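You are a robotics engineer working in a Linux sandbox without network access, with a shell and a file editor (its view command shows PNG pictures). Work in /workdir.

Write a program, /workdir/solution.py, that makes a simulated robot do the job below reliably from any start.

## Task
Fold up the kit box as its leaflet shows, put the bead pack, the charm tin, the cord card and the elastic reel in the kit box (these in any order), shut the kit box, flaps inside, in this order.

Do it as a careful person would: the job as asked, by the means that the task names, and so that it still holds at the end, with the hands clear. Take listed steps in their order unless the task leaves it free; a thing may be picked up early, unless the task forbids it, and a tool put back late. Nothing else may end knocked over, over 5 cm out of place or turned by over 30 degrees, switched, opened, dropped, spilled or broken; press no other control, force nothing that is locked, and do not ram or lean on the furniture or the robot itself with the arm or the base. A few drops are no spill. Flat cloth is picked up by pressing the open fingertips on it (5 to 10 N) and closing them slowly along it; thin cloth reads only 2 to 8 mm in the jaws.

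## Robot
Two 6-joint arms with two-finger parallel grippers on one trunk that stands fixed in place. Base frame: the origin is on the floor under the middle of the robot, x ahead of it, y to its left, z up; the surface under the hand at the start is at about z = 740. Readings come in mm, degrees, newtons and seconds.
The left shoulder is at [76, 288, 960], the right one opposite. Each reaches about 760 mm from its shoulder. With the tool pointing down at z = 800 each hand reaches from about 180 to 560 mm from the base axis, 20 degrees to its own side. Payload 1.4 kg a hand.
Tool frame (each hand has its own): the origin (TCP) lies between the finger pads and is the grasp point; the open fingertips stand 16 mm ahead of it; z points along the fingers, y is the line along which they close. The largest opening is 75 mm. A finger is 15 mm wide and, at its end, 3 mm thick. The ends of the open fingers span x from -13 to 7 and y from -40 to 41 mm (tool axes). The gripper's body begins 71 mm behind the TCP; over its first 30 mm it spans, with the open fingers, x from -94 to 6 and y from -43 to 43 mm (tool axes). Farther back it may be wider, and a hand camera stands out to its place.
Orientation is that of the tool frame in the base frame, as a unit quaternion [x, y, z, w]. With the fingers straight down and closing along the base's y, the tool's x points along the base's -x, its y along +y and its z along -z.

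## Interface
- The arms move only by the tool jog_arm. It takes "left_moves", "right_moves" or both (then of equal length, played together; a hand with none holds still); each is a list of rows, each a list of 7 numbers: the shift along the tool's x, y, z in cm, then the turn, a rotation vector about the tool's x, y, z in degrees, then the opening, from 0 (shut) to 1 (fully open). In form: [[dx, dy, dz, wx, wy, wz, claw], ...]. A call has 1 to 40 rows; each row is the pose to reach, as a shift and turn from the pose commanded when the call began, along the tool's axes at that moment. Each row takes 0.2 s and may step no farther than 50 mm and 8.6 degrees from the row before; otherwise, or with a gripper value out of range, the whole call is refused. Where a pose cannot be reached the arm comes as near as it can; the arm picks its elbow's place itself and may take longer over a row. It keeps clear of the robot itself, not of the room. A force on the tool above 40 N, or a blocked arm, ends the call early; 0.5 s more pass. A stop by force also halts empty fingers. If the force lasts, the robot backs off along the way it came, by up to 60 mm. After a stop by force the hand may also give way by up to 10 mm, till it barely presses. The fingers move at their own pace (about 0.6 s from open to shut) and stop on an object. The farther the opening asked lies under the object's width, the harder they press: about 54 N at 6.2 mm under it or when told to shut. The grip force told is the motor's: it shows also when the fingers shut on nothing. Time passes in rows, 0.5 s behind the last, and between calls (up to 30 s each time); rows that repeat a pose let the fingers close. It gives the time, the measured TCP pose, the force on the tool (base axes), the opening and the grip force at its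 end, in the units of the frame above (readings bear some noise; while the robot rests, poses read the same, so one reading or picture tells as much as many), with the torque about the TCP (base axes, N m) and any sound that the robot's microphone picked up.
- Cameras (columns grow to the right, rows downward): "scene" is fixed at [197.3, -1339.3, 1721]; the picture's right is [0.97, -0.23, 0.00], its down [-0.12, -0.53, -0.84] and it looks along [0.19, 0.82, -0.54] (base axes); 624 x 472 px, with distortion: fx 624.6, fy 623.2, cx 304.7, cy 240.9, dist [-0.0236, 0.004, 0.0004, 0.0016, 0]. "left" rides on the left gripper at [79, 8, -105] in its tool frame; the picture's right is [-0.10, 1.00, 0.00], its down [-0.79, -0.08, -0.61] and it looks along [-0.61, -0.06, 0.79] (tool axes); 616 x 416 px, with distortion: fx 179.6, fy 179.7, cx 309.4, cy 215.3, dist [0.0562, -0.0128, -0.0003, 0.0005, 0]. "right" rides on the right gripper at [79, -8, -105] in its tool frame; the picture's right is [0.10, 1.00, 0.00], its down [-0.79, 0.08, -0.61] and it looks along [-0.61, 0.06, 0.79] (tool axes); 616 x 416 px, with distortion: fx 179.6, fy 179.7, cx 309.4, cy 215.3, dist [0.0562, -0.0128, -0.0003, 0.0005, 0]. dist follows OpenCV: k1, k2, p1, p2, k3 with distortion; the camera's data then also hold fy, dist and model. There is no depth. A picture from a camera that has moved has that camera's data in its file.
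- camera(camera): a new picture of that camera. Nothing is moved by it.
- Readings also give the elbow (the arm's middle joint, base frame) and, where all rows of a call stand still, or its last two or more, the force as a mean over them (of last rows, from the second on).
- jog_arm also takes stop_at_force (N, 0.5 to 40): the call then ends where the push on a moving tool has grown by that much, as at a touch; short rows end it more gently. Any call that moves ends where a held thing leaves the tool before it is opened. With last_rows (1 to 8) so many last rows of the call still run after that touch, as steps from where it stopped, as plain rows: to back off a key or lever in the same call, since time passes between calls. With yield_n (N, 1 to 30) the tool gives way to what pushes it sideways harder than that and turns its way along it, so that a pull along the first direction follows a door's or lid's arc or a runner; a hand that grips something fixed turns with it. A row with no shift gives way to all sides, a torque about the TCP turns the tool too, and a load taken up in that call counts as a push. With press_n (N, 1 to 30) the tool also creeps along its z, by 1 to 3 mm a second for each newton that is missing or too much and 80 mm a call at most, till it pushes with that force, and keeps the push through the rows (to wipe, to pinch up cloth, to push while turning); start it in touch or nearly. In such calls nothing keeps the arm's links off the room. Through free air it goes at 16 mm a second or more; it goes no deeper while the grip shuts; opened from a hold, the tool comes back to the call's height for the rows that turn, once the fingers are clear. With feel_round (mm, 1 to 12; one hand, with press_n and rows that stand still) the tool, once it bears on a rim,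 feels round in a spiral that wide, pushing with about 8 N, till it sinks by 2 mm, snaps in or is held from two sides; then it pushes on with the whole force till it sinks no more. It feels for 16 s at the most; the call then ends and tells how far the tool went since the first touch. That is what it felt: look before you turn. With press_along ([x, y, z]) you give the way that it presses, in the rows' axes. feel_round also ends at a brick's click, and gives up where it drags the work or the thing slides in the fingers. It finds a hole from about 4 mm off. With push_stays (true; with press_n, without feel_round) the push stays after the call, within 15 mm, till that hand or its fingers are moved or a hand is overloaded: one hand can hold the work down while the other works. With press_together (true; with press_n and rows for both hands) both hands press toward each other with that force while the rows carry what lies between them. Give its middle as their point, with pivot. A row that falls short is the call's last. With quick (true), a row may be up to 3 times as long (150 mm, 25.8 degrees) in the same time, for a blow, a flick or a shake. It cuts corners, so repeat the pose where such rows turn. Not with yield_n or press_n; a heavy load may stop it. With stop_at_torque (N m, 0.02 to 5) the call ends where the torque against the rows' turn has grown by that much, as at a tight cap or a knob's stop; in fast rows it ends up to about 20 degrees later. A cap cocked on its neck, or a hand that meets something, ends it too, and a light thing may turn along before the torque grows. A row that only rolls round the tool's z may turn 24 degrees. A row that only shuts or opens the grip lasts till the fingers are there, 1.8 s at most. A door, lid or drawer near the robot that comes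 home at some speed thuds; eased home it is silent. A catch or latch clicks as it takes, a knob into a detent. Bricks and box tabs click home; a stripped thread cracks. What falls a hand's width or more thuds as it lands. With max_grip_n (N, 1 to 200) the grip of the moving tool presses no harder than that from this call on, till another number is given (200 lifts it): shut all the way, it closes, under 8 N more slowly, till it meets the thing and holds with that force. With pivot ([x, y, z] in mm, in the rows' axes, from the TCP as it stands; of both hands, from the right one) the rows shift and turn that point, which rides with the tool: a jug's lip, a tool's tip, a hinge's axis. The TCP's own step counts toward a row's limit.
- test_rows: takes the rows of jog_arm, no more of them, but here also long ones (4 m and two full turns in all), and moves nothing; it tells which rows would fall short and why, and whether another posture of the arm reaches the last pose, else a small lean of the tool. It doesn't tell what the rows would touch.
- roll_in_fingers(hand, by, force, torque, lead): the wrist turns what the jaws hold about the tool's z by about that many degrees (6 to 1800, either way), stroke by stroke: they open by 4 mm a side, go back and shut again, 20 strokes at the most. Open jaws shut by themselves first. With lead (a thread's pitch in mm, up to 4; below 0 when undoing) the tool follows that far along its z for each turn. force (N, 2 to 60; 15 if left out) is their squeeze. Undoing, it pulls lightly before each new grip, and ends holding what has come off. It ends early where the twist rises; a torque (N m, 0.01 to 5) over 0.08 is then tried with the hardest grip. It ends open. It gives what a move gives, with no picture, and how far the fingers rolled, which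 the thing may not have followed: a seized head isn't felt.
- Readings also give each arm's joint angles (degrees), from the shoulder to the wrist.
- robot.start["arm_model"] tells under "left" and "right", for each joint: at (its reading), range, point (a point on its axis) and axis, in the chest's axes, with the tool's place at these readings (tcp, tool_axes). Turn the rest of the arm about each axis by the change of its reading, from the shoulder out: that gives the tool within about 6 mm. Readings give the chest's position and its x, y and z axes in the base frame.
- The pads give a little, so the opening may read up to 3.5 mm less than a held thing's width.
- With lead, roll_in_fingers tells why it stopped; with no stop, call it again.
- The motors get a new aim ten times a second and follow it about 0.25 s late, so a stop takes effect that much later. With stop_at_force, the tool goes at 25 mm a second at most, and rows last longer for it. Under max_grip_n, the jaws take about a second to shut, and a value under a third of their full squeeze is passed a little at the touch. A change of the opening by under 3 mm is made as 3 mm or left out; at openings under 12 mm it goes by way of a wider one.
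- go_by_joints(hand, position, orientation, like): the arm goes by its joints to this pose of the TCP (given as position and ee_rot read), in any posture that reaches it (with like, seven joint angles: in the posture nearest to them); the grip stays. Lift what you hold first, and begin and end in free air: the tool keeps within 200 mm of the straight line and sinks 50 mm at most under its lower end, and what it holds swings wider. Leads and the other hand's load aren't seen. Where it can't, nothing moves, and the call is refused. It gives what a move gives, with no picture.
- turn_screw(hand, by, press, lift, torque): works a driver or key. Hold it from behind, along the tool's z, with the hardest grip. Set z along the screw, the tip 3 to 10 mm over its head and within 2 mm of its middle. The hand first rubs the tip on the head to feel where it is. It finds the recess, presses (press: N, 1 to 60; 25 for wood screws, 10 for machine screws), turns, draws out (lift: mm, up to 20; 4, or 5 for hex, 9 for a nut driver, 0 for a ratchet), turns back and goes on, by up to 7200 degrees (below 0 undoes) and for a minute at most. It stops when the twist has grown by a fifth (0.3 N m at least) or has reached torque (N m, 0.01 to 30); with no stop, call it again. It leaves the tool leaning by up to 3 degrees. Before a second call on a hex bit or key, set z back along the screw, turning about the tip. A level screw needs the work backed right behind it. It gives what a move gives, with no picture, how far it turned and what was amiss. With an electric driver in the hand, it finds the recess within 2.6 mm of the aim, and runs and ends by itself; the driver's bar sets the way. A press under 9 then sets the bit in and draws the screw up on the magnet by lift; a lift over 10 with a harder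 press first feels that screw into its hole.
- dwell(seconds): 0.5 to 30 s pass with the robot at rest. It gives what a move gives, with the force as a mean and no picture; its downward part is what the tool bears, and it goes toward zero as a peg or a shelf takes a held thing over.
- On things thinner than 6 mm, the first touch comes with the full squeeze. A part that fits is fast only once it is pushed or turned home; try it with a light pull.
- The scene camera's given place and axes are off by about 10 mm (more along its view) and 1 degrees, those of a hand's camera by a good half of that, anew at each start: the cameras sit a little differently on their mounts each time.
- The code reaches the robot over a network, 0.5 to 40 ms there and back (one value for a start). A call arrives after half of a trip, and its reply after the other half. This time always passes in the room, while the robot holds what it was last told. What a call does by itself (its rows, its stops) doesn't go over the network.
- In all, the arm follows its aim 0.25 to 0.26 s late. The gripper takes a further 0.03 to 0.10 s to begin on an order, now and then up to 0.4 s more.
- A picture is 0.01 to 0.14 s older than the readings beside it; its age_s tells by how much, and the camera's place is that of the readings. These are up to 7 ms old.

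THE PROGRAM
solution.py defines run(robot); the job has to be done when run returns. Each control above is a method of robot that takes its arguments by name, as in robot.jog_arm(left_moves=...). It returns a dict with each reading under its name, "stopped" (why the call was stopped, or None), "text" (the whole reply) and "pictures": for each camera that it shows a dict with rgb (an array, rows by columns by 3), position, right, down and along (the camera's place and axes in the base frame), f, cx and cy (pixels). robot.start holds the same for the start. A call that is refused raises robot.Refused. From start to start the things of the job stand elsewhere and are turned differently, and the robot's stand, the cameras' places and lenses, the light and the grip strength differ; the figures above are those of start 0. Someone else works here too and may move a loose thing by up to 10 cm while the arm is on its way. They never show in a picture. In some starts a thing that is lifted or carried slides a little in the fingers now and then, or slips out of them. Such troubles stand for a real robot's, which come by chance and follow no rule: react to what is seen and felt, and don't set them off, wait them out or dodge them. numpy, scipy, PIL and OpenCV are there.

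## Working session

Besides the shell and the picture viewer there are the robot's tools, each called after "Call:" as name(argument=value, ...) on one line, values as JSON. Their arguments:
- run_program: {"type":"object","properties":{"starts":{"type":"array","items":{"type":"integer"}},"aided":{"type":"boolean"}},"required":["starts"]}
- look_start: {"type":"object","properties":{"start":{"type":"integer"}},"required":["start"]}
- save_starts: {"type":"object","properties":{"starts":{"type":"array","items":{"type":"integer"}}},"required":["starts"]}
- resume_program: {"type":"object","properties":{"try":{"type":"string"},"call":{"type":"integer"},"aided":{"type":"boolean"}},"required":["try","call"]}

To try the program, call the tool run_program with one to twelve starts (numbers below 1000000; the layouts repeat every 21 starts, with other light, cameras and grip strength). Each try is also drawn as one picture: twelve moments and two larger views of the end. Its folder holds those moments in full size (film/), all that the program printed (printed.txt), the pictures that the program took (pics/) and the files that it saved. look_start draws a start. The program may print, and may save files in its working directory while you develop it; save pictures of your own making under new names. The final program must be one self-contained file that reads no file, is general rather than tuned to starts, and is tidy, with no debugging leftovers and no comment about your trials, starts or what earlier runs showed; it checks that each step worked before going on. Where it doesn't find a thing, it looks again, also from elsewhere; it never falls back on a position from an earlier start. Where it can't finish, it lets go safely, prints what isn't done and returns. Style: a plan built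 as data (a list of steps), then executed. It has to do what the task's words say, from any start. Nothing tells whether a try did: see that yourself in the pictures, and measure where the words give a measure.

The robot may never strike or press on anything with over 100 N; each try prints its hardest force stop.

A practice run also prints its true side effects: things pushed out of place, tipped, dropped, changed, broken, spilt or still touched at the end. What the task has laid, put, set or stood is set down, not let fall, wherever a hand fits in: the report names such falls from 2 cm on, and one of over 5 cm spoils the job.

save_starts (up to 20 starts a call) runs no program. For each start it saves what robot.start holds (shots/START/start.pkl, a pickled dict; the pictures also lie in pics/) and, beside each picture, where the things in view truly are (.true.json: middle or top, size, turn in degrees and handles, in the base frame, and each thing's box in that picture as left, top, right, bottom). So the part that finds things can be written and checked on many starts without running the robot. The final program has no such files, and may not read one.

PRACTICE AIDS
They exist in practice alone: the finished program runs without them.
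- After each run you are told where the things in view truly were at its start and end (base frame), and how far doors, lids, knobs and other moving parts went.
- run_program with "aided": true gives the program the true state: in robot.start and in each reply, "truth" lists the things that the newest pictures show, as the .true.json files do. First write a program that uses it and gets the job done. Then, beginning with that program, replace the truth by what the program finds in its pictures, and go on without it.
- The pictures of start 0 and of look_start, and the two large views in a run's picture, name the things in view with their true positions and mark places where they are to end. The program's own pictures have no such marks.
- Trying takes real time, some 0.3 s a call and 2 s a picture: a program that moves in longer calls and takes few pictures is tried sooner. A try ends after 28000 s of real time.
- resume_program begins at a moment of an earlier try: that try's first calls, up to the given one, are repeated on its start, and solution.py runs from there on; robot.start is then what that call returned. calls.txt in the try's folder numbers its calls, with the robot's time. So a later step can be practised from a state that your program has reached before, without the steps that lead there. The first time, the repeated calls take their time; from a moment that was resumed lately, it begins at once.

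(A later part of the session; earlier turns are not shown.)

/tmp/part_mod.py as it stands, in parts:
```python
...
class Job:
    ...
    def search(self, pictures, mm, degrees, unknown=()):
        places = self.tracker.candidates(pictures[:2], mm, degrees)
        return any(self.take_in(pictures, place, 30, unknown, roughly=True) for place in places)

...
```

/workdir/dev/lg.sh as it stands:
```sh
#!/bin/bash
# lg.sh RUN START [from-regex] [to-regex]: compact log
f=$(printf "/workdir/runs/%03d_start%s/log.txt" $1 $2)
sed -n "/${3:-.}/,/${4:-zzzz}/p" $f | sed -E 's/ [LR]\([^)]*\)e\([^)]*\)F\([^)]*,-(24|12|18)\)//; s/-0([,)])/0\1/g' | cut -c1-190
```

Call:
run_program(starts=[0,9,18], aided=true)

```text
start 0: the program ran to its end; ended at 227 s after 174 calls; force stops 0; side effects: none; picture: runs/057_start0/film.png
truly, at the start (base frame, mm): kit box middle [427.0, 132.0, 741.0], turned -103.0 degrees; bead pack middle [616.0, -187.0, 754.0], turned 91.0 degrees; kit box inside top [428.0, 132.0, 743.0], turned -103.0 degrees; charm tin middle [546.0, -188.0, 754.0], turned 91.0 degrees; cord card middle [471.0, -190.0, 754.0], turned 91.0 degrees; elastic reel middle [396.0, -191.0, 754.0], turned 91.0 degrees; kit box right front ear middle [315.0, 37.0, 741.0], turned to -0.0 degrees (shut 90.0, open 0.0); kit box front wall middle [343.0, 151.0, 741.0], turned to -0.0 degrees (shut 90.0, open 0.0); kit box wall top middle [319.0, 157.0, 741.0], turned to -0.0 degrees (shut 90.0, open 0.0); kit box inner wall middle [295.0, 162.0, 741.0], turned to 0.0 degrees (shut 90.0, open 0.0); kit box right side middle [401.0, 17.0, 741.0], turned to 0.0 degrees (shut 90.0, open 0.0); kit box right back ear middle [484.0, -1.0, 741.0], turned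 to 0.0 degrees (shut 90.0, open 0.0); kit box back wall middle [510.0, 114.0, 741.0], turned to -0.0 degrees (shut 90.0, open 0.0); kit box left front ear middle [367.0, 267.0, 741.0], turned to -0.0 degrees (shut 90.0, open 0.0); kit box left side middle [453.0, 248.0, 741.0], turned to 0.0 degrees (shut 90.0, open 0.0); kit box left back ear middle [536.0, 229.0, 741.0], turned to 0.0 degrees (shut 90.0, open 0.0)
truly, at the end (base frame, mm): kit box middle [426.0, 158.0, 742.0], turned -100.0 degrees; bead pack middle [616.0, -187.0, 754.0], turned 91.0 degrees; kit box inside top [427.0, 157.0, 743.0], turned -100.0 degrees; charm tin middle [546.0, -188.0, 754.0], turned 91.0 degrees; cord card middle [471.0, -190.0, 754.0], turned 91.0 degrees; elastic reel middle [396.0, -191.0, 754.0], turned 91.0 degrees; kit box left front ear middle [356.0, 272.0, 763.0], turned to -4.0 degrees (shut 90.0, open 0.0); kit box left side middle [442.0, 255.0, 763.0], turned to 83.3 degrees (shut 90.0, open 0.0); kit box front wall middle [341.0, 172.0, 742.0], turned to 0.0 degrees (shut 90.0, open 0.0); kit box wall top middle [317.0, 176.0, 742.0], turned to -0.0 degrees (shut 90.0, open 0.0); kit box inner wall middle [292.0, 180.0, 742.0], turned to -0.0 degrees (shut 90.0, open 0.0); kit box left back ear middle [526.0, 242.0, 763.0], turned to -4.0 degrees (shut 90.0, open 0.0); beige goods board middle [506.0, -189.0, 743.0], turned 91.0 degrees; kit box back wall middle [510.0, 143.0, 741.0], turned to -0.0 degrees (shut 90.0, open 0.0); kit box right front ear middle [319.0, 56.0, 744.0], turned to 0.2 degrees (shut 90.0, open 0.0); kit box right side middle [406.0, 41.0, 744.0], turned to 6.9 degrees (shut 90.0, open 0.0)
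truly, parts that move: kit box right front ear turns from 90 (shut) to 0 (open) degrees: -0 at the start, -0 to 0.2 on the way, 0.2 at the end; kit box front wall turns from 90 (shut) to 0 (open) degrees: -0 at the start, -0 to 0.1 on the way, 0 at the end; kit box wall top turns from 90 (shut) to 0 (open) degrees: -0 at the start, -0 to -0 on the way, -0 at the end; kit box inner wall turns from 90 (shut) to 0 (open) degrees: 0 at the start, 0 to 0 on the way, -0 at the end; kit box right side turns from 90 (shut) to 0 (open) degrees: 0 at the start, 0 to 20.2 on the way, 6.9 at the end; kit box right back ear turns from 90 (shut) to 0 (open) degrees: 0 at the start, 0 to 0.4 on the way, 0.4 at the end; kit box back wall turns from 90 (shut) to 0 (open) degrees: -0 at the start, -0 to 0.2 on the way, -0 at the end; kit box left front ear turns from 90 (shut) to 0 (open) degrees: -0 at the start, -16.5 to -0 on the way, -4 at the end
fold up the right side: it stands at 6 degrees
Giving up: it stands at 6 degrees. Not done: fold up the right side; fold up the flap; fold up the left wing;

start 9: the program ran to its end; ended at 198 s after 146 calls; force stops 0; side effects: none; picture: runs/057_start9/film.png
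truly, at the start (base frame, mm): kit box middle [480.0, -1.0, 741.0], turned -26.0 degrees; bead pack middle [469.0, -234.0, 754.0], turned -99.0 degrees; kit box inside top [481.0, 1.0, 743.0], turned -26.0 degrees; charm tin middle [538.0, -244.0, 754.0], turned -99.0 degrees; cord card middle [613.0, -256.0, 754.0], turned -99.0 degrees; elastic reel middle [687.0, -267.0, 754.0], turned -99.0 degrees; kit box left side middle [374.0, 51.0, 741.0], turned to 0.0 degrees (shut 90.0, open 0.0); kit box left back ear middle [411.0, 127.0, 741.0], turned to 0.0 degrees (shut 90.0, open 0.0); kit box left front ear middle [336.0, -29.0, 741.0], turned to -0.0 degrees (shut 90.0, open 0.0); kit box left lid wing middle [456.0, 198.0, 741.0], turned to 0.0 degrees (shut 90.0, open 0.0); kit box back wall middle [517.0, 77.0, 741.0], turned to -0.0 degrees (shut 90.0, open 0.0); kit box front wall middle [443.0, -78.0, 741.0], turned to -0.0 degrees (shut 90.0, open 0.0); kit box wall top middle [432.0, -100.0, 741.0], turned to -0.0 degrees (shut 90.0, open 0.0); kit box inner wall middle [422.0, -122.0, 741.0], turned to 0.0 degrees (shut 90.0, open 0.0); kit box lid middle [552.0, 149.0, 741.0], turned to -0.0 degrees (shut 90.0, open 0.0); beige goods board middle [578.0, -251.0, 743.0], turned -99.0 degrees
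truly, at the end (base frame, mm): kit box middle [347.0, 178.0, 742.0], turned -16.0 degrees; bead pack middle [469.0, -234.0, 754.0], turned -99.0 degrees; kit box inside top [347.0, 180.0, 743.0], turned -16.0 degrees; charm tin middle [538.0, -244.0, 754.0], turned -99.0 degrees; cord card middle [613.0, -256.0, 754.0], turned -99.0 degrees; elastic reel middle [687.0, -267.0, 754.0], turned -99.0 degrees; kit box right side middle [448.0, 150.0, 762.0], turned to 68.0 degrees (shut 90.0, open 0.0); kit box right front ear middle [424.0, 65.0, 761.0], turned to 0.1 degrees (shut 90.0, open 0.0); kit box right back ear middle [471.0, 231.0, 761.0], turned to 0.1 degrees (shut 90.0, open 0.0); kit box front wall middle [324.0, 96.0, 742.0], turned to 0.1 degrees (shut 90.0, open 0.0); kit box back wall middle [370.0, 261.0, 742.0], turned to -0.0 degrees (shut 90.0, open 0.0); kit box wall top middle [317.0, 72.0, 742.0], turned to -0.0 degrees (shut 90.0, open 0.0); kit box inner wall middle [310.0, 48.0, 742.0], turned to -0.0 degrees (shut 90.0, open 0.0); kit box right lid wing middle [497.0, 311.0, 742.0], turned to 0.1 degrees (shut 90.0, open 0.0); kit box left side middle [252.0, 205.0, 763.0], turned to 83.4 degrees (shut 90.0, open 0.0); kit box lid middle [392.0, 338.0, 741.0], turned to 0.0 degrees (shut 90.0, open 0.0)
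truly, parts that move: kit box left side turns from 90 (shut) to 0 (open) degrees: 0 at the start, 0 to 143.7 on the way, 83.4 at the end; kit box left back ear turns from 90 (shut) to 0 (open) degrees: 0 at the start, -21.4 to 0 on the way, -7.1 at the end; kit box left front ear turns from 90 (shut) to 0 (open) degrees: -0 at the start, -21.5 to -0 on the way, -7.1 at the end; kit box left lid wing turns from 90 (shut) to 0 (open) degrees: 0 at the start, 0 to 0 on the way, 0 at the end; kit box back wall turns from 90 (shut) to 0 (open) degrees: -0 at the start, -0.1 to -0 on the way, -0 at the end; kit box front wall turns from 90 (shut) to 0 (open) degrees: -0 at the start, -0 to 0.1 on the way, 0.1 at the end; kit box wall top turns from 90 (shut) to 0 (open) degrees: -0 at the start, -0 to -0 on the way, -0 at the end; kit box inner wall turns from 90 (shut) to 0 (open) degrees: 0 at the start, 0 to 0 on the way, -0 at the end
fold up the right side: it stands at 69 degrees
Giving up: it stands at 69 degrees. Not done: fold up the right side; fold up the flap; fold up the left wing;

start 18: the program ran to its end; ended at 494 s after 335 calls; force stops 0; side effects: none; picture: runs/057_start18/film.png
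truly, at the start (base frame, mm): kit box middle [410.0, 82.0, 741.0], turned -77.0 degrees; bead pack middle [577.0, -258.0, 754.0], turned 72.0 degrees; kit box inside top [412.0, 82.0, 743.0], turned -77.0 degrees; charm tin middle [511.0, -236.0, 754.0], turned 72.0 degrees; cord card middle [440.0, -213.0, 754.0], turned 72.0 degrees; elastic reel middle [369.0, -189.0, 754.0], turned 72.0 degrees; kit box inner wall middle [279.0, 51.0, 741.0], turned to -0.0 degrees (shut 90.0, open 0.0); kit box wall top middle [302.0, 56.0, 741.0], turned to -0.0 degrees (shut 90.0, open 0.0); kit box front wall middle [326.0, 62.0, 741.0], turned to -0.0 degrees (shut 90.0, open 0.0); kit box right front ear middle [352.0, -53.0, 741.0], turned to -0.0 degrees (shut 90.0, open 0.0); kit box left front ear middle [297.0, 176.0, 741.0], turned to -0.0 degrees (shut 90.0, open 0.0); kit box right side middle [437.0, -33.0, 741.0], turned to 0.0 degrees (shut 90.0, open 0.0); kit box left side middle [383.0, 197.0, 741.0], turned to 0.0 degrees (shut 90.0, open 0.0); beige goods board middle [473.0, -224.0, 743.0], turned 72.0 degrees; kit box back wall middle [493.0, 102.0, 741.0], turned to -0.0 degrees (shut 90.0, open 0.0); kit box right back ear middle [520.0, -13.0, 741.0], turned to 0.0 degrees (shut 90.0, open 0.0)
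truly, at the end (base frame, mm): kit box middle [285.0, 98.0, 742.0], turned -9.0 degrees; bead pack middle [577.0, -258.0, 754.0], turned 72.0 degrees; kit box inside top [285.0, 100.0, 743.0], turned -9.0 degrees; charm tin middle [511.0, -236.0, 754.0], turned 72.0 degrees; cord card middle [440.0, -213.0, 754.0], turned 72.0 degrees; elastic reel middle [369.0, -189.0, 754.0], turned 72.0 degrees; kit box right lid wing middle [408.0, 250.0, 756.0], turned to 66.0 degrees (shut 90.0, open 0.0); kit box right back ear middle [396.0, 167.0, 763.0], turned to -0.5 degrees (shut 90.0, open 0.0); kit box lid middle [310.0, 262.0, 742.0], turned to 0.0 degrees (shut 90.0, open 0.0); kit box lid flap middle [320.0, 330.0, 756.0], turned to 56.1 degrees (shut 90.0, open 0.0); kit box back wall middle [298.0, 183.0, 742.0], turned to -0.0 degrees (shut 90.0, open 0.0); kit box right side middle [383.0, 83.0, 763.0], turned to 81.4 degrees (shut 90.0, open 0.0); beige goods board middle [473.0, -224.0, 743.0], turned 72.0 degrees; kit box left lid wing middle [220.0, 279.0, 757.0], turned to 92.7 degrees (shut 90.0, open 0.0); kit box left back ear middle [198.0, 197.0, 763.0], turned to -0.9 degrees (shut 90.0, open 0.0); kit box right front ear middle [370.0, -4.0, 763.0], turned to -0.6 degrees (shut 90.0, open 0.0)
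truly, parts that move: kit box inner wall turns from 90 (shut) to 0 (open) degrees: -0 at the start, -0 to -0 on the way, -0 at the end; kit box wall top turns from 90 (shut) to 0 (open) degrees: -0 at the start, -0 to -0 on the way, -0 at the end; kit box front wall turns from 90 (shut) to 0 (open) degrees: -0 at the start, -0 to 0.1 on the way, 0.1 at the end; kit box right front ear turns from 90 (shut) to 0 (open) degrees: -0 at the start, -11 to 0.1 on the way, -0.6 at the end; kit box left front ear turns from 90 (shut) to 0 (open) degrees: -0 at the start, -7.1 to -0 on the way, -0.9 at the end; kit box right side turns from 90 (shut) to 0 (open) degrees: 0 at the start, 0 to 139.6 on the way, 81.4 at the end; kit box left side turns from 90 (shut) to 0 (open) degrees: 0 at the start, 0 to 137.8 on the way, 80.1 at the end; kit box back wall turns from 90 (shut) to 0 (open) degrees: -0 at the start, -0.1 to -0 on the way, -0 at the end
fold up the right wing: it stands at 66 degrees
Giving up: it stands at 66 degrees. Not done: fold up the right wing.
```

```bash
cd /workdir; cat > dev/st.py <<'E'
"st.py RUN [starts]: one line per FoldUp stroke"
import sys,re,glob
for d in sorted(glob.glob(f'/workdir/runs/{int(sys.argv[1]):03d}_start*')):
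    if sys.argv[2:] and d.split('start')[1] not in sys.argv[2:]: continue
    print('#',d[-8:]); line=''
    for l in open(d+'/log.txt'):
        if '/stroke' in l or 'stroke/' in l:
            F=re.search(r'F\(([^)]*)\)',l); g=re.search(r'\)(g\d+(G\d+)?)',l); a=re.findall(r' (?:LS|RS|lw|rw|flap)=(\d+)',l); b=re.search(r'box\(([^;]*),[^,]*;',l)
            if F and float(F[1].split(',')[2])<-10: line+=f" {g[1] if g else 'g0'}"+(f":{a[0]}" if a else ''); box=b[1] if b else ''; f=F[1]
            if '!!' in l: line+=' !!'+l.split('!!')[1][:60]
        elif 'scanned' in l and line: print('   ',line,f'F({f}) box({box})',l.strip()[8:]); line=''
        elif re.search(r'^==|team@|FAILED|slide|BAD|Error|!!',l): print(line+(' ' if line else '')+re.sub(r'\{.*','',l.strip())[:110]); line=''
E
python3 dev/st.py 57
```

```text
# 7_start0
== 0 fold up the left side @14 14s real 39s
team@14 [('l', ['left side', 0, 14, 1])] margin 11
     g75 g67G9 g66G10 g65G12:20 g57G9:42 F(3,0,-21) box(-3,-1) LS=6(18)
     g75 g67G9 g67G9 g62G10:41 g56:62 F(3,0,-21) box(-3,0) LS=21(29)
     g74 g65G11 g65G11 g56G3:58 g51:77 F(3,0,-21) box() LS=33(38)
     g75 g64G6:45 g60G6:50 g60G5 g51:75 g37:105 g27:126 F(3,0,-21) box() LS=63(65)
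     g75 g53G6:72 g52:73 g52 g42:99 g38:114 g24G5:141 g24G4 F(3,0,-21) box() LS=105(84)
== 1 fold up the right side @76 104s real 341s
team@76 [('l', ['right side', 0, 7, -1])] margin 10
 g75 g70G8 g69G12 g68G14:20 g55:14 look@90 BAD n1 fit35,78 place(425,131,-102)
look@90 BAD n1 fit35,74 place(425,131,-102)
look@90 BAD n1 fit38,74 place(425,131,-102)
look@90 BAD n1 fit32,73 place(425,131,-102)
look@90 BAD n1 fit36,79 place(425,131,-102)
 g75 g63G5 g59G6 g59G6 g55:7 g55 look@106 BAD n1 fit39,75 place(428,138,-102)
look@106 BAD n1 fit33,74 place(428,138,-102)
look@106 BAD n1 fit34,74 place(428,138,-102)
look@106 BAD n1 fit28,72 place(428,138,-102)
look@106 BAD n1 fit24,79 place(428,138,-102)
 g75 g61G6 g58G6 g58G5 g54:7 g54 look@122 BAD n1 fit34,77 place(427,138,-102)
look@122 BAD n1 fit30,73 place(427,138,-102)
look@122 BAD n1 fit27,72 place(427,138,-102)
look@122 BAD n1 fit6,95 place(427,138,-102)
look@122 BAD n1 fit25,73 place(427,138,-102)
 g75 g67G8 g67G8 g55:7 g55 look@137 BAD n1 fit34,80 place(429,149,-102)
look@137 BAD n1 fit33,75 place(429,149,-102)
look@137 BAD n1 fit31,74 place(429,149,-102)
look@137 BAD n1 fit28,73 place(429,149,-102)
look@137 BAD n1 fit30,81 place(429,149,-102)
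 g74 g60G6 g58G5 g58G4 g56:7 g55 look@153 BAD n1 fit34,80 place(428,151,-101)
look@153 BAD n1 fit34,74 place(428,151,-101)
look@153 BAD n1 fit32,75 place(428,151,-101)
look@153 BAD n1 fit23,80 place(428,151,-101)
look@153 BAD n1 fit23,74 place(428,151,-101)
 g75 g64G5 g58G5 g58G5 g54:7 g54 look@169 BAD n1 fit33,80 place(428,156,-100)
look@169 BAD n1 fit33,75 place(428,156,-100)
look@169 BAD n1 fit17,97 place(428,156,-100)
look@169 BAD n1 fit24,73 place(428,156,-100)
look@169 BAD n1 fit29,80 place(428,156,-100)
FAILED it stands at 6 degrees
== end @174 227s real 626s 
# _start18
look@14 BAD n10 fit27,63 place(450,100,0)
== 0 fold up the left side @14 14s real 41s
team@14 [('l', ['left side', 0, 14, 1])] margin 11
     g75 g68G13 g68G12 g66G14:23 g59G6:45 F(3,0,-21) box() LS=12(18)
     g75 g66G16 g66G16 g61G10:41 g55:61 F(3,0,-21) box() LS=27(28)
     g74 g64G12 g64G11 g57G8:52 g48:76 F(3,0,-21) box() LS=36(37)
     g75 g60G2:45 g57G2:49 g57G1 g50:72 g33:108 g28:115 F(3,0,-21) box() LS=60(61)
     g75 g58 g52:70 g52 g45:91 g41:107 g26G5:137 g25G5 F(3,0,-21) box() LS=78(81)
== 1 fold up the right side @76 102s real 335s
team@76 [('r', ['right side', 25, 14, -1])] margin 9
     g75 g68G9 g67G8 g63G12:22 g58G4:43 F(-3,0,-21) box() RS=9(17)
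     g75 g66G10 g66G9 g62G7:40 g54:64 F(-3,0,-21) box(3,-1) RS=24(30)
     g74 g65G11 g65G12 g56G2:60 g48:82 F(-3,0,-21) box() RS=39(41)
     g75 g60:53 g60 g49:80 g32:114 g29:122 F(-3,0,-21) box() RS=63(66)
     g75 g58 g52:72 g52 g45:94 g41:110 g26G7:139 g26G6 F(-3,0,-21) box() RS=84(82)
== 2 fold up the flap @138 185s real 556s
slide 396,79,-76 -> 366,109,-16 of 366,109,-16 [('left', 270, 10, 10)]
team@148 [('l', ['flap', 0, 14, 1])] margin 11
     g75 g70G12 g70G10 g68G9:26 g53:8 F(0,-3,-20) box() flap=12(8)
     g75 g72G13 g72G13 g68G10:35 g56G7:67 F(0,-3,-20) box() flap=30(32)
     g75 g64G11 g64G11 g48:76 g38:104 g38 F(0,-3,-21) box() flap=57(56)
== 3 fold up the left wing @184 251s real 694s
team@184 [('l', ['left wing', 0, 14, 1])] margin 11
     g75 g61G6 g60G16 g58G12:28 g52:52 F(3,0,-21) box() lw=24(22)
     g75 g59G16 g58G13 g51G8:48 g39G7:70 g29G16:61 g29G16 F(3,0,-21) box(5,-4) lw=36(33)
     g75 g54G11 g54G10 g46G8:60 g27:104 g10G16:144 g10G15 !! stopped in row 2 (left hand): the held thing left the tool; F(3,0,-21) box() lw=84(85)
     g74 g53 g30 g27G3:91 g27G4 g32:93 g28:110 g12G12:153 g12G12 F(3,0,-21) box() lw=87(91)
     g75 g53 g32 g28G9:93 g28G9 g32:95 g28:112 g12G18:156 g12G10 F(3,0,-21) box() lw=96(93)
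== 4 fold up the right wing @257 371s real 1041s
team@257 [('l', ['right wing', 12, 22, 1])] margin 7
     g75 g72G13 g72G13 g56:2 g53 F(-2,0,-11) box() rw=3(2)
     g75 g71G9 g71G10 g65G8:32 g51:15 F(-2,0,-11) box(-4,-1) rw=12(15)
     g75 g72G14:17 g72G14 g64G7:46 g49:56 F(-2,0,-11) box(-10,-3) rw=27(26)
 g74 g67G11:29 g67G10 g52G4:56 g34 g29G9:54 g29G8 look@306 BAD n1 fit31,106 place(354,96,-20)
 g74 g66G10 g66G11 g48G4:51 g32:54 g29G10:57 g28G9 look@319 BAD n1 fit28,105 place(326,102,-17)
 g75 g67G10 g67G10 g54G6:66 g31:110 g5:118 g5G2 look@332 BAD n1 fit9,95 place(294,105,-14)
FAILED it stands at 66 degrees
== end @335 494s real 1649s 
# 7_start9
== 0 fold up the left side @14 14s real 39s
team@14 [('r', ['left side', -25, 22, 1])] margin 9
     g74 g69G10 g69G11 g68G10:21 g61G10:45 F(3,0,-21) box() LS=15(19)
     g74 g69G13 g69G14 g65G10:42 g56G2:68 F(3,0,-21) box() LS=30(33)
     g74 g67G7:36 g62G8:43 g60G8:48 g60G8 g53:70 g46:92 F(3,0,-21) box() LS=45(46)
     g74 g63G7:57 g59G3:62 g59G3 g44:94 g35:120 g24G6:142 g23G5 F(3,0,-21) box() LS=81(84)
== 1 fold up the right side @65 89s real 294s
slide 474,1,-26 -> 414,151,-11 of 414,151,-11 [('left', 270, 10, 10)]
team@75 [('l', ['right side', 0, 22, -1])] margin 9
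     g74 g68G9 g68G9 g66G8:24 g57:7 F(-2,0,-11) box() RS=9(7)
     g74 g67G10 g67G10 g63G9:31 g55:40 F(-2,0,-11) box(-6,1) RS=21(17)
     g75 g74G12 g67G8:42 g52G3:59 F(-2,0,-11) box(-6,1) RS=30(28)
     g75 g73G9 g53G4:55 g45:69 F(-2,0,-12) box(-9,1) RS=36(34)
 g74 g73G10 g54G5:60 g34G2:64 g33G8:66 look@130 BAD n1 fit1,61 place(381,163,-14)
     g75 g60G8:57 g59G7:59 g59G7 g48:87 g34:116 g29G2:127 F(-2,0,-12) box() RS=69(68)
FAILED it stands at 69 degrees
== end @146 198s real 583s 
```

```bash
cd /workdir && dev/lg.sh 57 0 "== 1" "^123" | sed 's/p15[0-9]*\///' | grep -v BAD | cut -c1-120 | head -48; ls runs/057_start0/pics | wc -l
```

```text
== 1 fold up the right side @76 104s real 341s
   team@76 [('l', ['right side', 0, 7, -1])] margin 10
77 approach/rise L(-105,1,99)e(0,0,1)g75
78 approach/travel L(108,-3,97)e(0,-3,-1)g75 R(440,29,152)e(3,0,2)g75
   look@79 ok n1 fit85,130 place(425,131,-102) off(-2,-2,0;0.3)
80 stroke L(104,1,9)e(-3,1,0)g75
81 stroke L(103,-2,3)e(-4,-2,3)F(0,0,-2)g75
82 stroke L(105,0,5)e(-2,0,3)F(0,0,-21)g75
83 stroke L(105,0,4)e(0,0,3)F(-3,0,-21)g70G8
84 stroke L(105,0,4)e(0,0,3)F(-3,0,-21)g69G12
85 stroke L(103,-1,11)e(0,-1,0)F(-3,0,-21)g68G14 RS=20
86 stroke L(98,-1,17)e(0,-1,0)F(-3,0,-20)g55 RS=14 box(-3,0,-1;0;t0)
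87 stroke L(97,0,18)e(3,0,2)F(0,0,-8)g56 box(-3,0,-1;0;t0)
88 stroke L(106,0,23)e(3,0,3)F(0,0,-4)g75 box(-4,0,-1;0;t0)
89 p1560 L(107,0,87)e(0,0,-1)g75 box(-4,0,0;0;t0)
91 view/rise L(106,-1,96)e(-1,0,-2)g75 box(-4,0,0;0;t0)
92 view/travel L(-89,-66,157)e(-2,-1,-3)g75 R(310,1,159)e(2,0,-1)g75 box(-4,0,0;0;t0)
   look@94 ok n2 fit43,80 place(428,138,-102) off(4,-2,0;0.1)
   scanned RS=15(14)
95 stroke L(106,4,12)e(0,4,1)g75 RS=10 box(4,-1,-1;1;t0)
96 stroke L(107,4,5)e(2,4,3)F(0,0,-2)g75 RS=0 box(4,-1,-1;1;t0)
97 stroke L(109,5,6)e(4,5,3)F(0,0,-21)g75 box(4,-1,-1;1;t0)
98 stroke L(105,4,6)e(2,4,3)F(-3,0,-21)g63G5 box(4,-1,-1;1;t0)
99 stroke L(105,5,7)e(2,5,4)F(-3,0,-21)g59G6 box(4,-1,-1;1;t0)
100 stroke L(105,5,6)e(2,5,3)F(-3,0,-21)g59G6 box(4,-1,-1;1;t0)
101 stroke L(102,3,11)e(1,3,1)F(-3,0,-21)g55 RS=7 box(4,-1,-1;1;t0)
102 stroke L(99,4,18)e(3,4,1)F(-3,0,-20)g55 box(4,-1,-1;1;t0)
103 stroke L(96,4,19)e(4,4,3)F(0,0,-8)g56
104 stroke L(104,2,23)e(3,2,3)F(0,0,-4)g75
105 p1560 L(107,-2,88)e(-1,-2,0)g75
107 view/rise L(107,-5,95)e(0,-3,-4)g75
108 view/travel L(-79,-67,161)e(0,0,1)g75 R(315,0,160)e(0,0,0)g75
   look@110 ok n2 fit43,78 place(427,138,-102) off(0,0,0;0.2)
   scanned RS=6(7)
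111 stroke L(106,1,12)e(-1,1,2)g75
112 stroke L(108,1,7)e(1,1,6)F(0,0,-2)g75 RS=1
113 stroke L(111,3,8)e(4,3,7)F(0,0,-21)g75
114 stroke L(112,2,6)e(8,2,5)F(-3,0,-21)g61G6
115 stroke L(113,2,6)e(9,2,4)F(-3,0,-21)g58G6
116 stroke L(113,2,6)e(9,2,4)F(-3,0,-21)g58G5
117 stroke L(110,0,12)e(8,0,1)F(-3,0,-21)g54 RS=7
118 stroke L(106,0,18)e(9,0,0)F(-3,0,-20)g54
119 stroke L(100,1,19)e(7,1,4)F(0,0,-8)g55 box(-6,0,-1;-1;t0)
120 stroke L(105,1,24)e(2,1,4)F(0,0,-4)g75 box(-10,0,-1;-1;t0)
121 p1560 L(106,0,87)e(-1,0,-1)g75 box(-10,0,0;-1;t0)
123 view/rise L(106,1,96)e(-1,1,-2)g75 box(-10,0,0;-1;t0)
76
```

```bash
cd /workdir && wc -l src/*.py && cat src/g_strokes.py src/h_job.py
```

```text
  215 src/a_geometry.py
  123 src/b_card.py
  353 src/c_vision.py
  200 src/d_motion.py
  122 src/e_scene.py
  137 src/f_planner.py
  105 src/g_strokes.py
  224 src/h_job.py
  412 src/i_steps.py
 1891 total
# ---------------------------------------------------------------- the hands' poses, in the box frame

OUTWARD = {"left": 180.0, "right": 0.0}     # the bearing of each hand's own side of the box


def pressing(point, toward, lean, pitch, side, height=0.0):
    """Shut fingers over a point of the flat card."""
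    return reach([*point, HALF_CARD + height], attitude(toward, lean, pitch, side))


def holders(hand, points, toward):
    return parts(hand, pressing, [()], points, (toward, toward + 40, toward - 40), (32, 18), (10, 32), (1, -1))


def radial(name, angle):
    return cos(angle) * PANELS[name].outward + sin(angle) * Z


def astride(name, along, pitch, side, inside, roll, gap):
    """Jaws across a crease: one finger stands on the card that far inside it, and the hand rolls about that finger."""
    panel = PANELS[name]
    foot = panel.hinge + along * panel.axis - inside * panel.outward + HALF_CARD * Z
    return reach(foot, attitude(bearing(*panel.outward[:2]), -roll, pitch, side), -side * gap / 2)


def at_back_ear(hand, lean, roll, pitch, angle, radius=39.0):
    """Shut fingers behind a back ear: low at first, so that the side does not lean in, then higher."""
    s, height = SIGN[hand], np.interp(angle, [25, 90], [13, 30])
    camera = 270 - s * np.interp(angle, [0, 150], [roll, 0])
    point = np.array([s * (96.5 + 0.1 * height - radius * sin(angle)), 61 + radius * cos(angle), height])
    R = turn(Y, s * lean) @ facing(camera, pitch)
    return reach(point + APEX[0] * R[:, 0], R)


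def on_front_ear(hand, begin, pitch, angle):
    """Fingers astride a front ear, with the camera toward its crease from the angle `begin` on."""
    s = SIGN[hand]
    point = (s * (100 - 36 * sin(angle)), -61 - 36 * cos(angle), 27)
    return reach(point, facing(90 - s * max(angle, begin), pitch))


def on_side(hand, camera, along, pitch, out=0.0):
    """Fingers astride a side that stands."""
    return reach((SIGN[hand] * (96.5 + out), along, 19), facing(camera, pitch))


def front_contact(along, stage):
    """Where and which way to push the inner wall: up to stage 90 the front rises, then it rolls in."""
    wall, roll = min(stage, 90), max(stage - 90, 0)
    ahead = partial(radial, "front wall")
    way = ahead(stage + 90)
    point = (along, -64, HALF_CARD) + 43 * ahead(wall) + 7 * ahead(wall + roll / 2)
    return point + np.interp(wall, [10, 70], [24, 31]) * ahead(stage) - np.interp(wall, [10, 55], [15, 3]) * way, way


def front_lean(stage):
    return np.interp(stage, [50, 90, 135, 180, 225], [50, 35, 30, 15, 0])


def front_gap(stage):
    """The opening that keeps the outer finger behind the front wall while the inner one rolls."""
    span = (front_contact(0, stage)[0][1] + 66) / cos(front_lean(stage)) + max(180 - stage, 0) / 2
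    gap = min(1.2 * (stage - 100), span)
    return gap if gap > 12 else 0.0


def at_front(along, pitch, stage):
    R = turn(Y, -pitch * np.clip((stage - 50) / 80, 0, 1)) @ attitude(270, front_lean(stage), 0, -1)
    return reach(front_contact(along, stage)[0] + 2.5 * R[:, 0], R, front_gap(stage) / 2 + HALF_CARD)


def on_lid(pitch, side, wall, lid, radius, lean, off=0.0):
    """Shut fingers on the lid's outer face, or off it, while the back wall and the lid stand at these angles."""
    point = apply(fold({"back wall": wall, "lid": lid})["lid"], (0, 107 + radius, -off))
    return reach(point, attitude(90, lean, pitch, side))


def before_box(pitch, side, y, z, lean):
    """Shut fingers that lean away from the box's front."""
    return reach((0, y, z), attitude(270, lean, pitch, side))


def grasp(camera, pitch, point=(0, 0), foot=0.0):
    """Fingers round a good that stands at a point."""
    offset = 9 * sin(pitch - 21) * np.array([cos(camera), sin(camera)])
    return reach([*(point - offset), foot + 3.5], facing(camera, pitch))


def side_grips():
    """Ways to slide the box by its left side."""
    return [(part,) for part in parts("left", on_side, [()], ["left"], (270, 90), (10, -15), (10, -15, 30))]


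def flat_grips():
    """Ways to slide the flat blank under two fingertips, pressed on its ears or wings."""
    spots = [np.array([s * x, y]) for s in (-1, 1) for x, y in ((118, -86), (118, 86), (108, 178))]
    teams = []
    for toward in range(0, 360, 45):
        lefts, rights = ([parts(hand, pressing, [()], [spot], [way], [12], [24], [side])[0] for spot in spots]
                         for hand, way, side in (("left", toward, 1), ("right", toward + 180, -1)))
        teams += [(lefts[i], rights[j]) for i, j in itertools.permutations(range(len(spots)), 2)
                  if (spots[i] - spots[j]) @ (cos(toward), sin(toward)) > 130]
    return teams


# ---------------------------------------------------------------- what the steps share

SURVEY = [      # for each hand: where its tip is, and its attitude
    {"left": ((380, 230, 900), (90, 10, 0, 1)), "right": ((360, -170, 900), (-90, 10, 0, -1))},
    {"left": ((470, 190, 850), (90, 35, 15, 1)), "right": ((440, -40, 860), (-90, 35, 15, -1))},
    {"left": ((400, 200, 860), (170, 15, 10, -1)), "right": ((430, -120, 850), (-170, 15, 10, 1))},
    {"left": ((430, 170, 860), (50, 10, 20, 1)), "right": ((400, -130, 880), (-50, 25, 15, -1))},
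]


class Job:
    """The robot, what it knows of the scene, and the skills that several steps use."""

    def __init__(self, robot):
        self.tracker = Tracker(robot.start)
        self.arms = Arms(robot, self.tracker)
        self.table = self.planner = None

    # -- looking

    def survey(self):
        """Look round from several poses: find the box, the arms' errors, the mat and the goods."""
        arms, tracker = self.arms, self.tracker
        pictures = [arms.picture(hand) for hand in HANDS]
        for views in SURVEY:
            pictures += self.view(views)
        for picture in pictures:
            tracker.use_fingertips(picture)
        tracker.expect_place((450, 100, 0))
        if not self.search(pictures, 192, 180):
            raise Failed("the blank is not to be seen")
        self.table = Table(tracker, pictures)
        self.planner = Planner(tracker, self.table)
        for name in GOODS:
            self.spot(name, pictures)

    def view(self, views):
        """Pictures from poses in the base frame, with the fingers open."""
        self.arms.rise(*HANDS, height=self.headroom())
        lift = shift(z=max(0.0, self.headroom() - 110))
        self.arms.travel({hand: inverse(self.arms.frame) @ lift @ reach(point, attitude(*way))
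                          for hand, (point, way) in views.items()}, gap=dict.fromkeys(views, OPENING))
        return [self.arms.picture(hand) for hand in views]

    def take_in(self, pictures, place, mm, unknown=(), roughly=False):
        """Fit the box, believed near a place, to pictures; unless most of them fit, nothing is kept."""
        tracker, fits = self.tracker, []
        before = tracker.x.copy(), tracker.P.copy()
        tracker.expect_place(place, mm, mm / 2)
        for picture in pictures:
            tracker.move_on(picture)
            begin = next(tracker.candidates([picture], 48, 16)) if roughly and len(fits) < 2 else None
            fits.append(tracker.update(picture, unknown, begin))
        if np.mean(fits) < (0.7 if len(fits) > 2 else 0.5):
            tracker.x, tracker.P = before
            return False
        self.arms.frame = on_table(tracker.place)
        return True

    def search(self, pictures, mm, degrees, unknown=()):
        places = self.tracker.candidates(pictures[:2], mm, degrees)
        return any(self.take_in(pictures, place, 30, unknown, roughly=True) for place in places)

    def look(self, *hands, mm=4.0, unknown=()):
        """Find the box from where the hands are or, failing that, from elsewhere; gives the pictures."""
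        pictures = [self.arms.picture(hand) for hand in hands]
        if self.take_in(pictures, self.tracker.place, mm, unknown) or self.search(pictures, 112, 32, unknown):
            return pictures
        for views in SURVEY[::3]:
            if self.search(pictures := self.view(views), 160, 64, unknown):
                return pictures
        raise Failed("the box is not to be seen")

    def measure(self, *scans):
        """Raise the hands and look how some creases stand; each scan gives the angles to try for some of them."""
        self.arms.rise(*HANDS, height=self.headroom())
        pictures = self.look(*HANDS, unknown=[name for ranges in scans for name in ranges])
        for ranges in scans:
            self.tracker.scan(pictures, ranges)
        return self.tracker.angles

    def spot(self, name, pictures, near=None):
        """Look for a good in pictures, near a place or all over the mat, and note where it is."""
        table = self.table
        low, high = (table.low, table.high) if near is None else (near[:2] - 60, near[:2] + 60)
        foot = BOARD.height if near is None else table.foot(near)
        place = find_good(self.tracker, pictures, GOODS[name], low, high, foot)
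        if place is not None:
            table.goods[name] = place
        return place

    # -- moving

    def headroom(self):
        return card_points(self.tracker.angles)[:, 2].max() + 55

    def approach(self, goals, gap=None):
        """Bring hands over poses, with shut fingers unless told, and look at the box from there."""
        arms, height, place = self.arms, max(self.headroom(), 90), self.tracker.place
        arms.rise(*HANDS, height=height)
        arms.travel({hand: shift(z=height - tip_of(goals[hand])[2]) @ goals[hand] if hand in goals else None
                     for hand in HANDS}, gap={**dict.fromkeys(goals, 0.0), **(gap or {})})
        postures = [arms.arm[hand].target for hand in goals]
        self.look(*goals)
        if norm((self.tracker.place - place) * (1, 1, 3)) > 30 or postures[0] is not arms.arm[[*goals][0]].target:
            raise Failed("the box is not where it was")

    def hold(self, holder, force):
        """Press the card onto the table."""
        self.arms.go({holder.hand: holder.stroke(10.0)})
        self.arms.go({holder.hand: holder.stroke()}, push={holder.hand: -force * Z}, mm=5)

    def braced(self, hand, path, push, **options):
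        """Take a hand through poses with a push, while the other one, which holds the box, bears half of it."""
        arms, other = self.arms, OTHER[hand]
        counter = np.r_[-0.5 * push[:2], arms.push(other)[2]]
        arms.go({hand: path, other: arms.aim(other)}, push={hand: push, other: counter}, **options)

    def follow(self, hand, stroke, contact, begin, end, force, most, gap=None, step=13.0, between=None):
        """Push along a stroke, the harder the more the hand lags; gives how far it got.

        `contact` tells the point that is pushed, and which way, at each stage of the stroke.
        """
        arms, at, stalls, aside = self.arms, begin, 0, 0.0
        for _ in range(30):
            aim = min(at + step, end)
            point, way = contact(aim)
            way = unit(way + contact(at)[1])
            across = unit(np.cross(way, np.cross(contact(at + 30)[1], contact(at - 30)[1])))
            self.braced(hand, stroke(aim), force * way + aside * across, gap=gap and {hand: gap(aim)}, mm=6)
            if between:
                between()
            got = apply(arms.pose(hand) @ inverse(stroke(aim)), point)
            stages = np.arange(at - 20, aim + 25)
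            reached = stages[np.argmin([norm(contact(stage)[0] - got) for stage in stages])]
            stalls = stalls + 1 if reached < at + step / 4 and force >= most else 0
            soft = arms.compliance(hand)
            force = np.clip(force + 1.1 * (point - got) @ way / (way @ soft @ way) + 0.3, 0, most)
            aside = np.clip(aside + 0.45 * (contact(reached)[0] - got) @ across / (across @ soft @ across), -3, 3)
            at = reached
            if at > end - 4 or stalls > 1:
                break
        return at

    def steer(self, goals, times=1):
        """Move to poses against whatever resists, by adding to the pushes what is missing."""
        arms = self.arms
        pushes = {hand: arms.push(hand) for hand in goals}
        for _ in range(times):
            for hand, T in goals.items():
                lag = tip_of(arms.aim(hand)) - arms.tip(hand)
                pushes[hand] = np.clip(pushes[hand] + lag * (0.3, 0.9, 0.9) / np.diag(arms.compliance(hand)), -14, 14)
            arms.go(goals, push=pushes, mm=5, hold=1)

    def ease(self, *hands):
        """Take the load off hands where they are."""
        self.arms.go({hand: self.arms.pose(hand) for hand in hands})

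    def let_go(self):
        """Open the fingers a little and raise both hands clear."""
        arms = self.arms
        arms.go({h: arms.pose(h) for h in HANDS}, gap={h: arms.gap(h) + 12 * (arms.gap(h) > 1) for h in HANDS}, hold=2)
        arms.rise(*HANDS, height=max(self.headroom(), 100))

    # -- sliding the box to where a step can be done

    def pinch(self, grip):
        """Take a side between the fingers, which sets it upright."""
        arms, hand = self.arms, grip.hand
        out = np.clip(25 * cos(self.tracker.angles[f"{hand} side"]), 0, 15)
        arms.go({hand: [shift(z=35) @ grip.stroke(out), grip.stroke(out)]}, mm=20)
        arms.go({hand: grip.stroke()}, gap={hand: 0.0}, hold=4, max_grip_n=200)
        if not 0.6 < arms.gap(hand) < 6:
            raise Failed(f"the {hand} side is not between the fingers")
        self.tracker.expect_angles({f"{hand} side": 88})

    def carry(self, grip, path):
        arms, hand = self.arms, grip.hand
        self.approach({hand: grip.stroke()}, gap={hand: 48})
        self.pinch(grip)
        arms.go({hand: list(inverse(arms.frame) @ on_table(path[1:]) @ shift(z=2) @ grip.stroke())}, mm=18, degrees=5)
        arms.frame = on_table(path[-1])
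        arms.go({hand: grip.stroke()})
        arms.go({hand: grip.stroke()}, gap={hand: 24}, hold=2)

    def drag(self, team, path, force=7.0):
        arms = self.arms
        self.approach({part.hand: part.stroke() for part in team})
        arms.go({part.hand: part.stroke(10.0) for part in team})
        arms.go({part.hand: part.stroke() for part in team}, push=dict.fromkeys(HANDS, -force * Z), mm=5)
        frames = inverse(arms.frame) @ on_table(path)
        for k in range(0, len(path) - 1, 2):
            paths = {part.hand: list(frames[k:k + 3] @ part.stroke()) for part in team}
            ways = {hand: tip_of(poses[-1]) - tip_of(poses[0]) for hand, poses in paths.items()}
            pushes = {hand: force * (0.55 * way / max(norm(way), 12) - Z) for hand, way in ways.items()}
            arms.go({hand: poses[1:] for hand, poses in paths.items()}, push=pushes, mm=10, degrees=4)
        arms.go({hand: arms.pose(hand) for hand in HANDS}, push=dict.fromkeys(HANDS, -2 * Z))

    def make_ready(self, steps):
        """Choose the team for the first of these steps, after sliding the box to a better place if need be."""
        planner, tracker = self.planner, self.tracker
        for _ in range(7):
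            team, margin = planner.choose(steps[0].teams(self))
            if margin >= ENOUGH:
                return team
            standing = tracker.angles["left side"] > 55
            grips = side_grips() if standing else flat_grips()
            path = planner.route(grips, (step.teams(self) for step in steps))
            if len(path) < 2:
                break
            grip, path = planner.leg(grips, path)
            if standing:
                self.carry(*grip, path)
            else:
                self.drag(grip, path)
            tracker.expect_place(path[-1])
            self.arms.rise(*HANDS, height=max(self.headroom(), 100))
            self.look(*(part.hand for part in grip), mm=15)
        team, margin = planner.choose(steps[0].teams(self))
        if margin < -2:
            raise Failed("there is no place at which the hands can do it")
        return team
```

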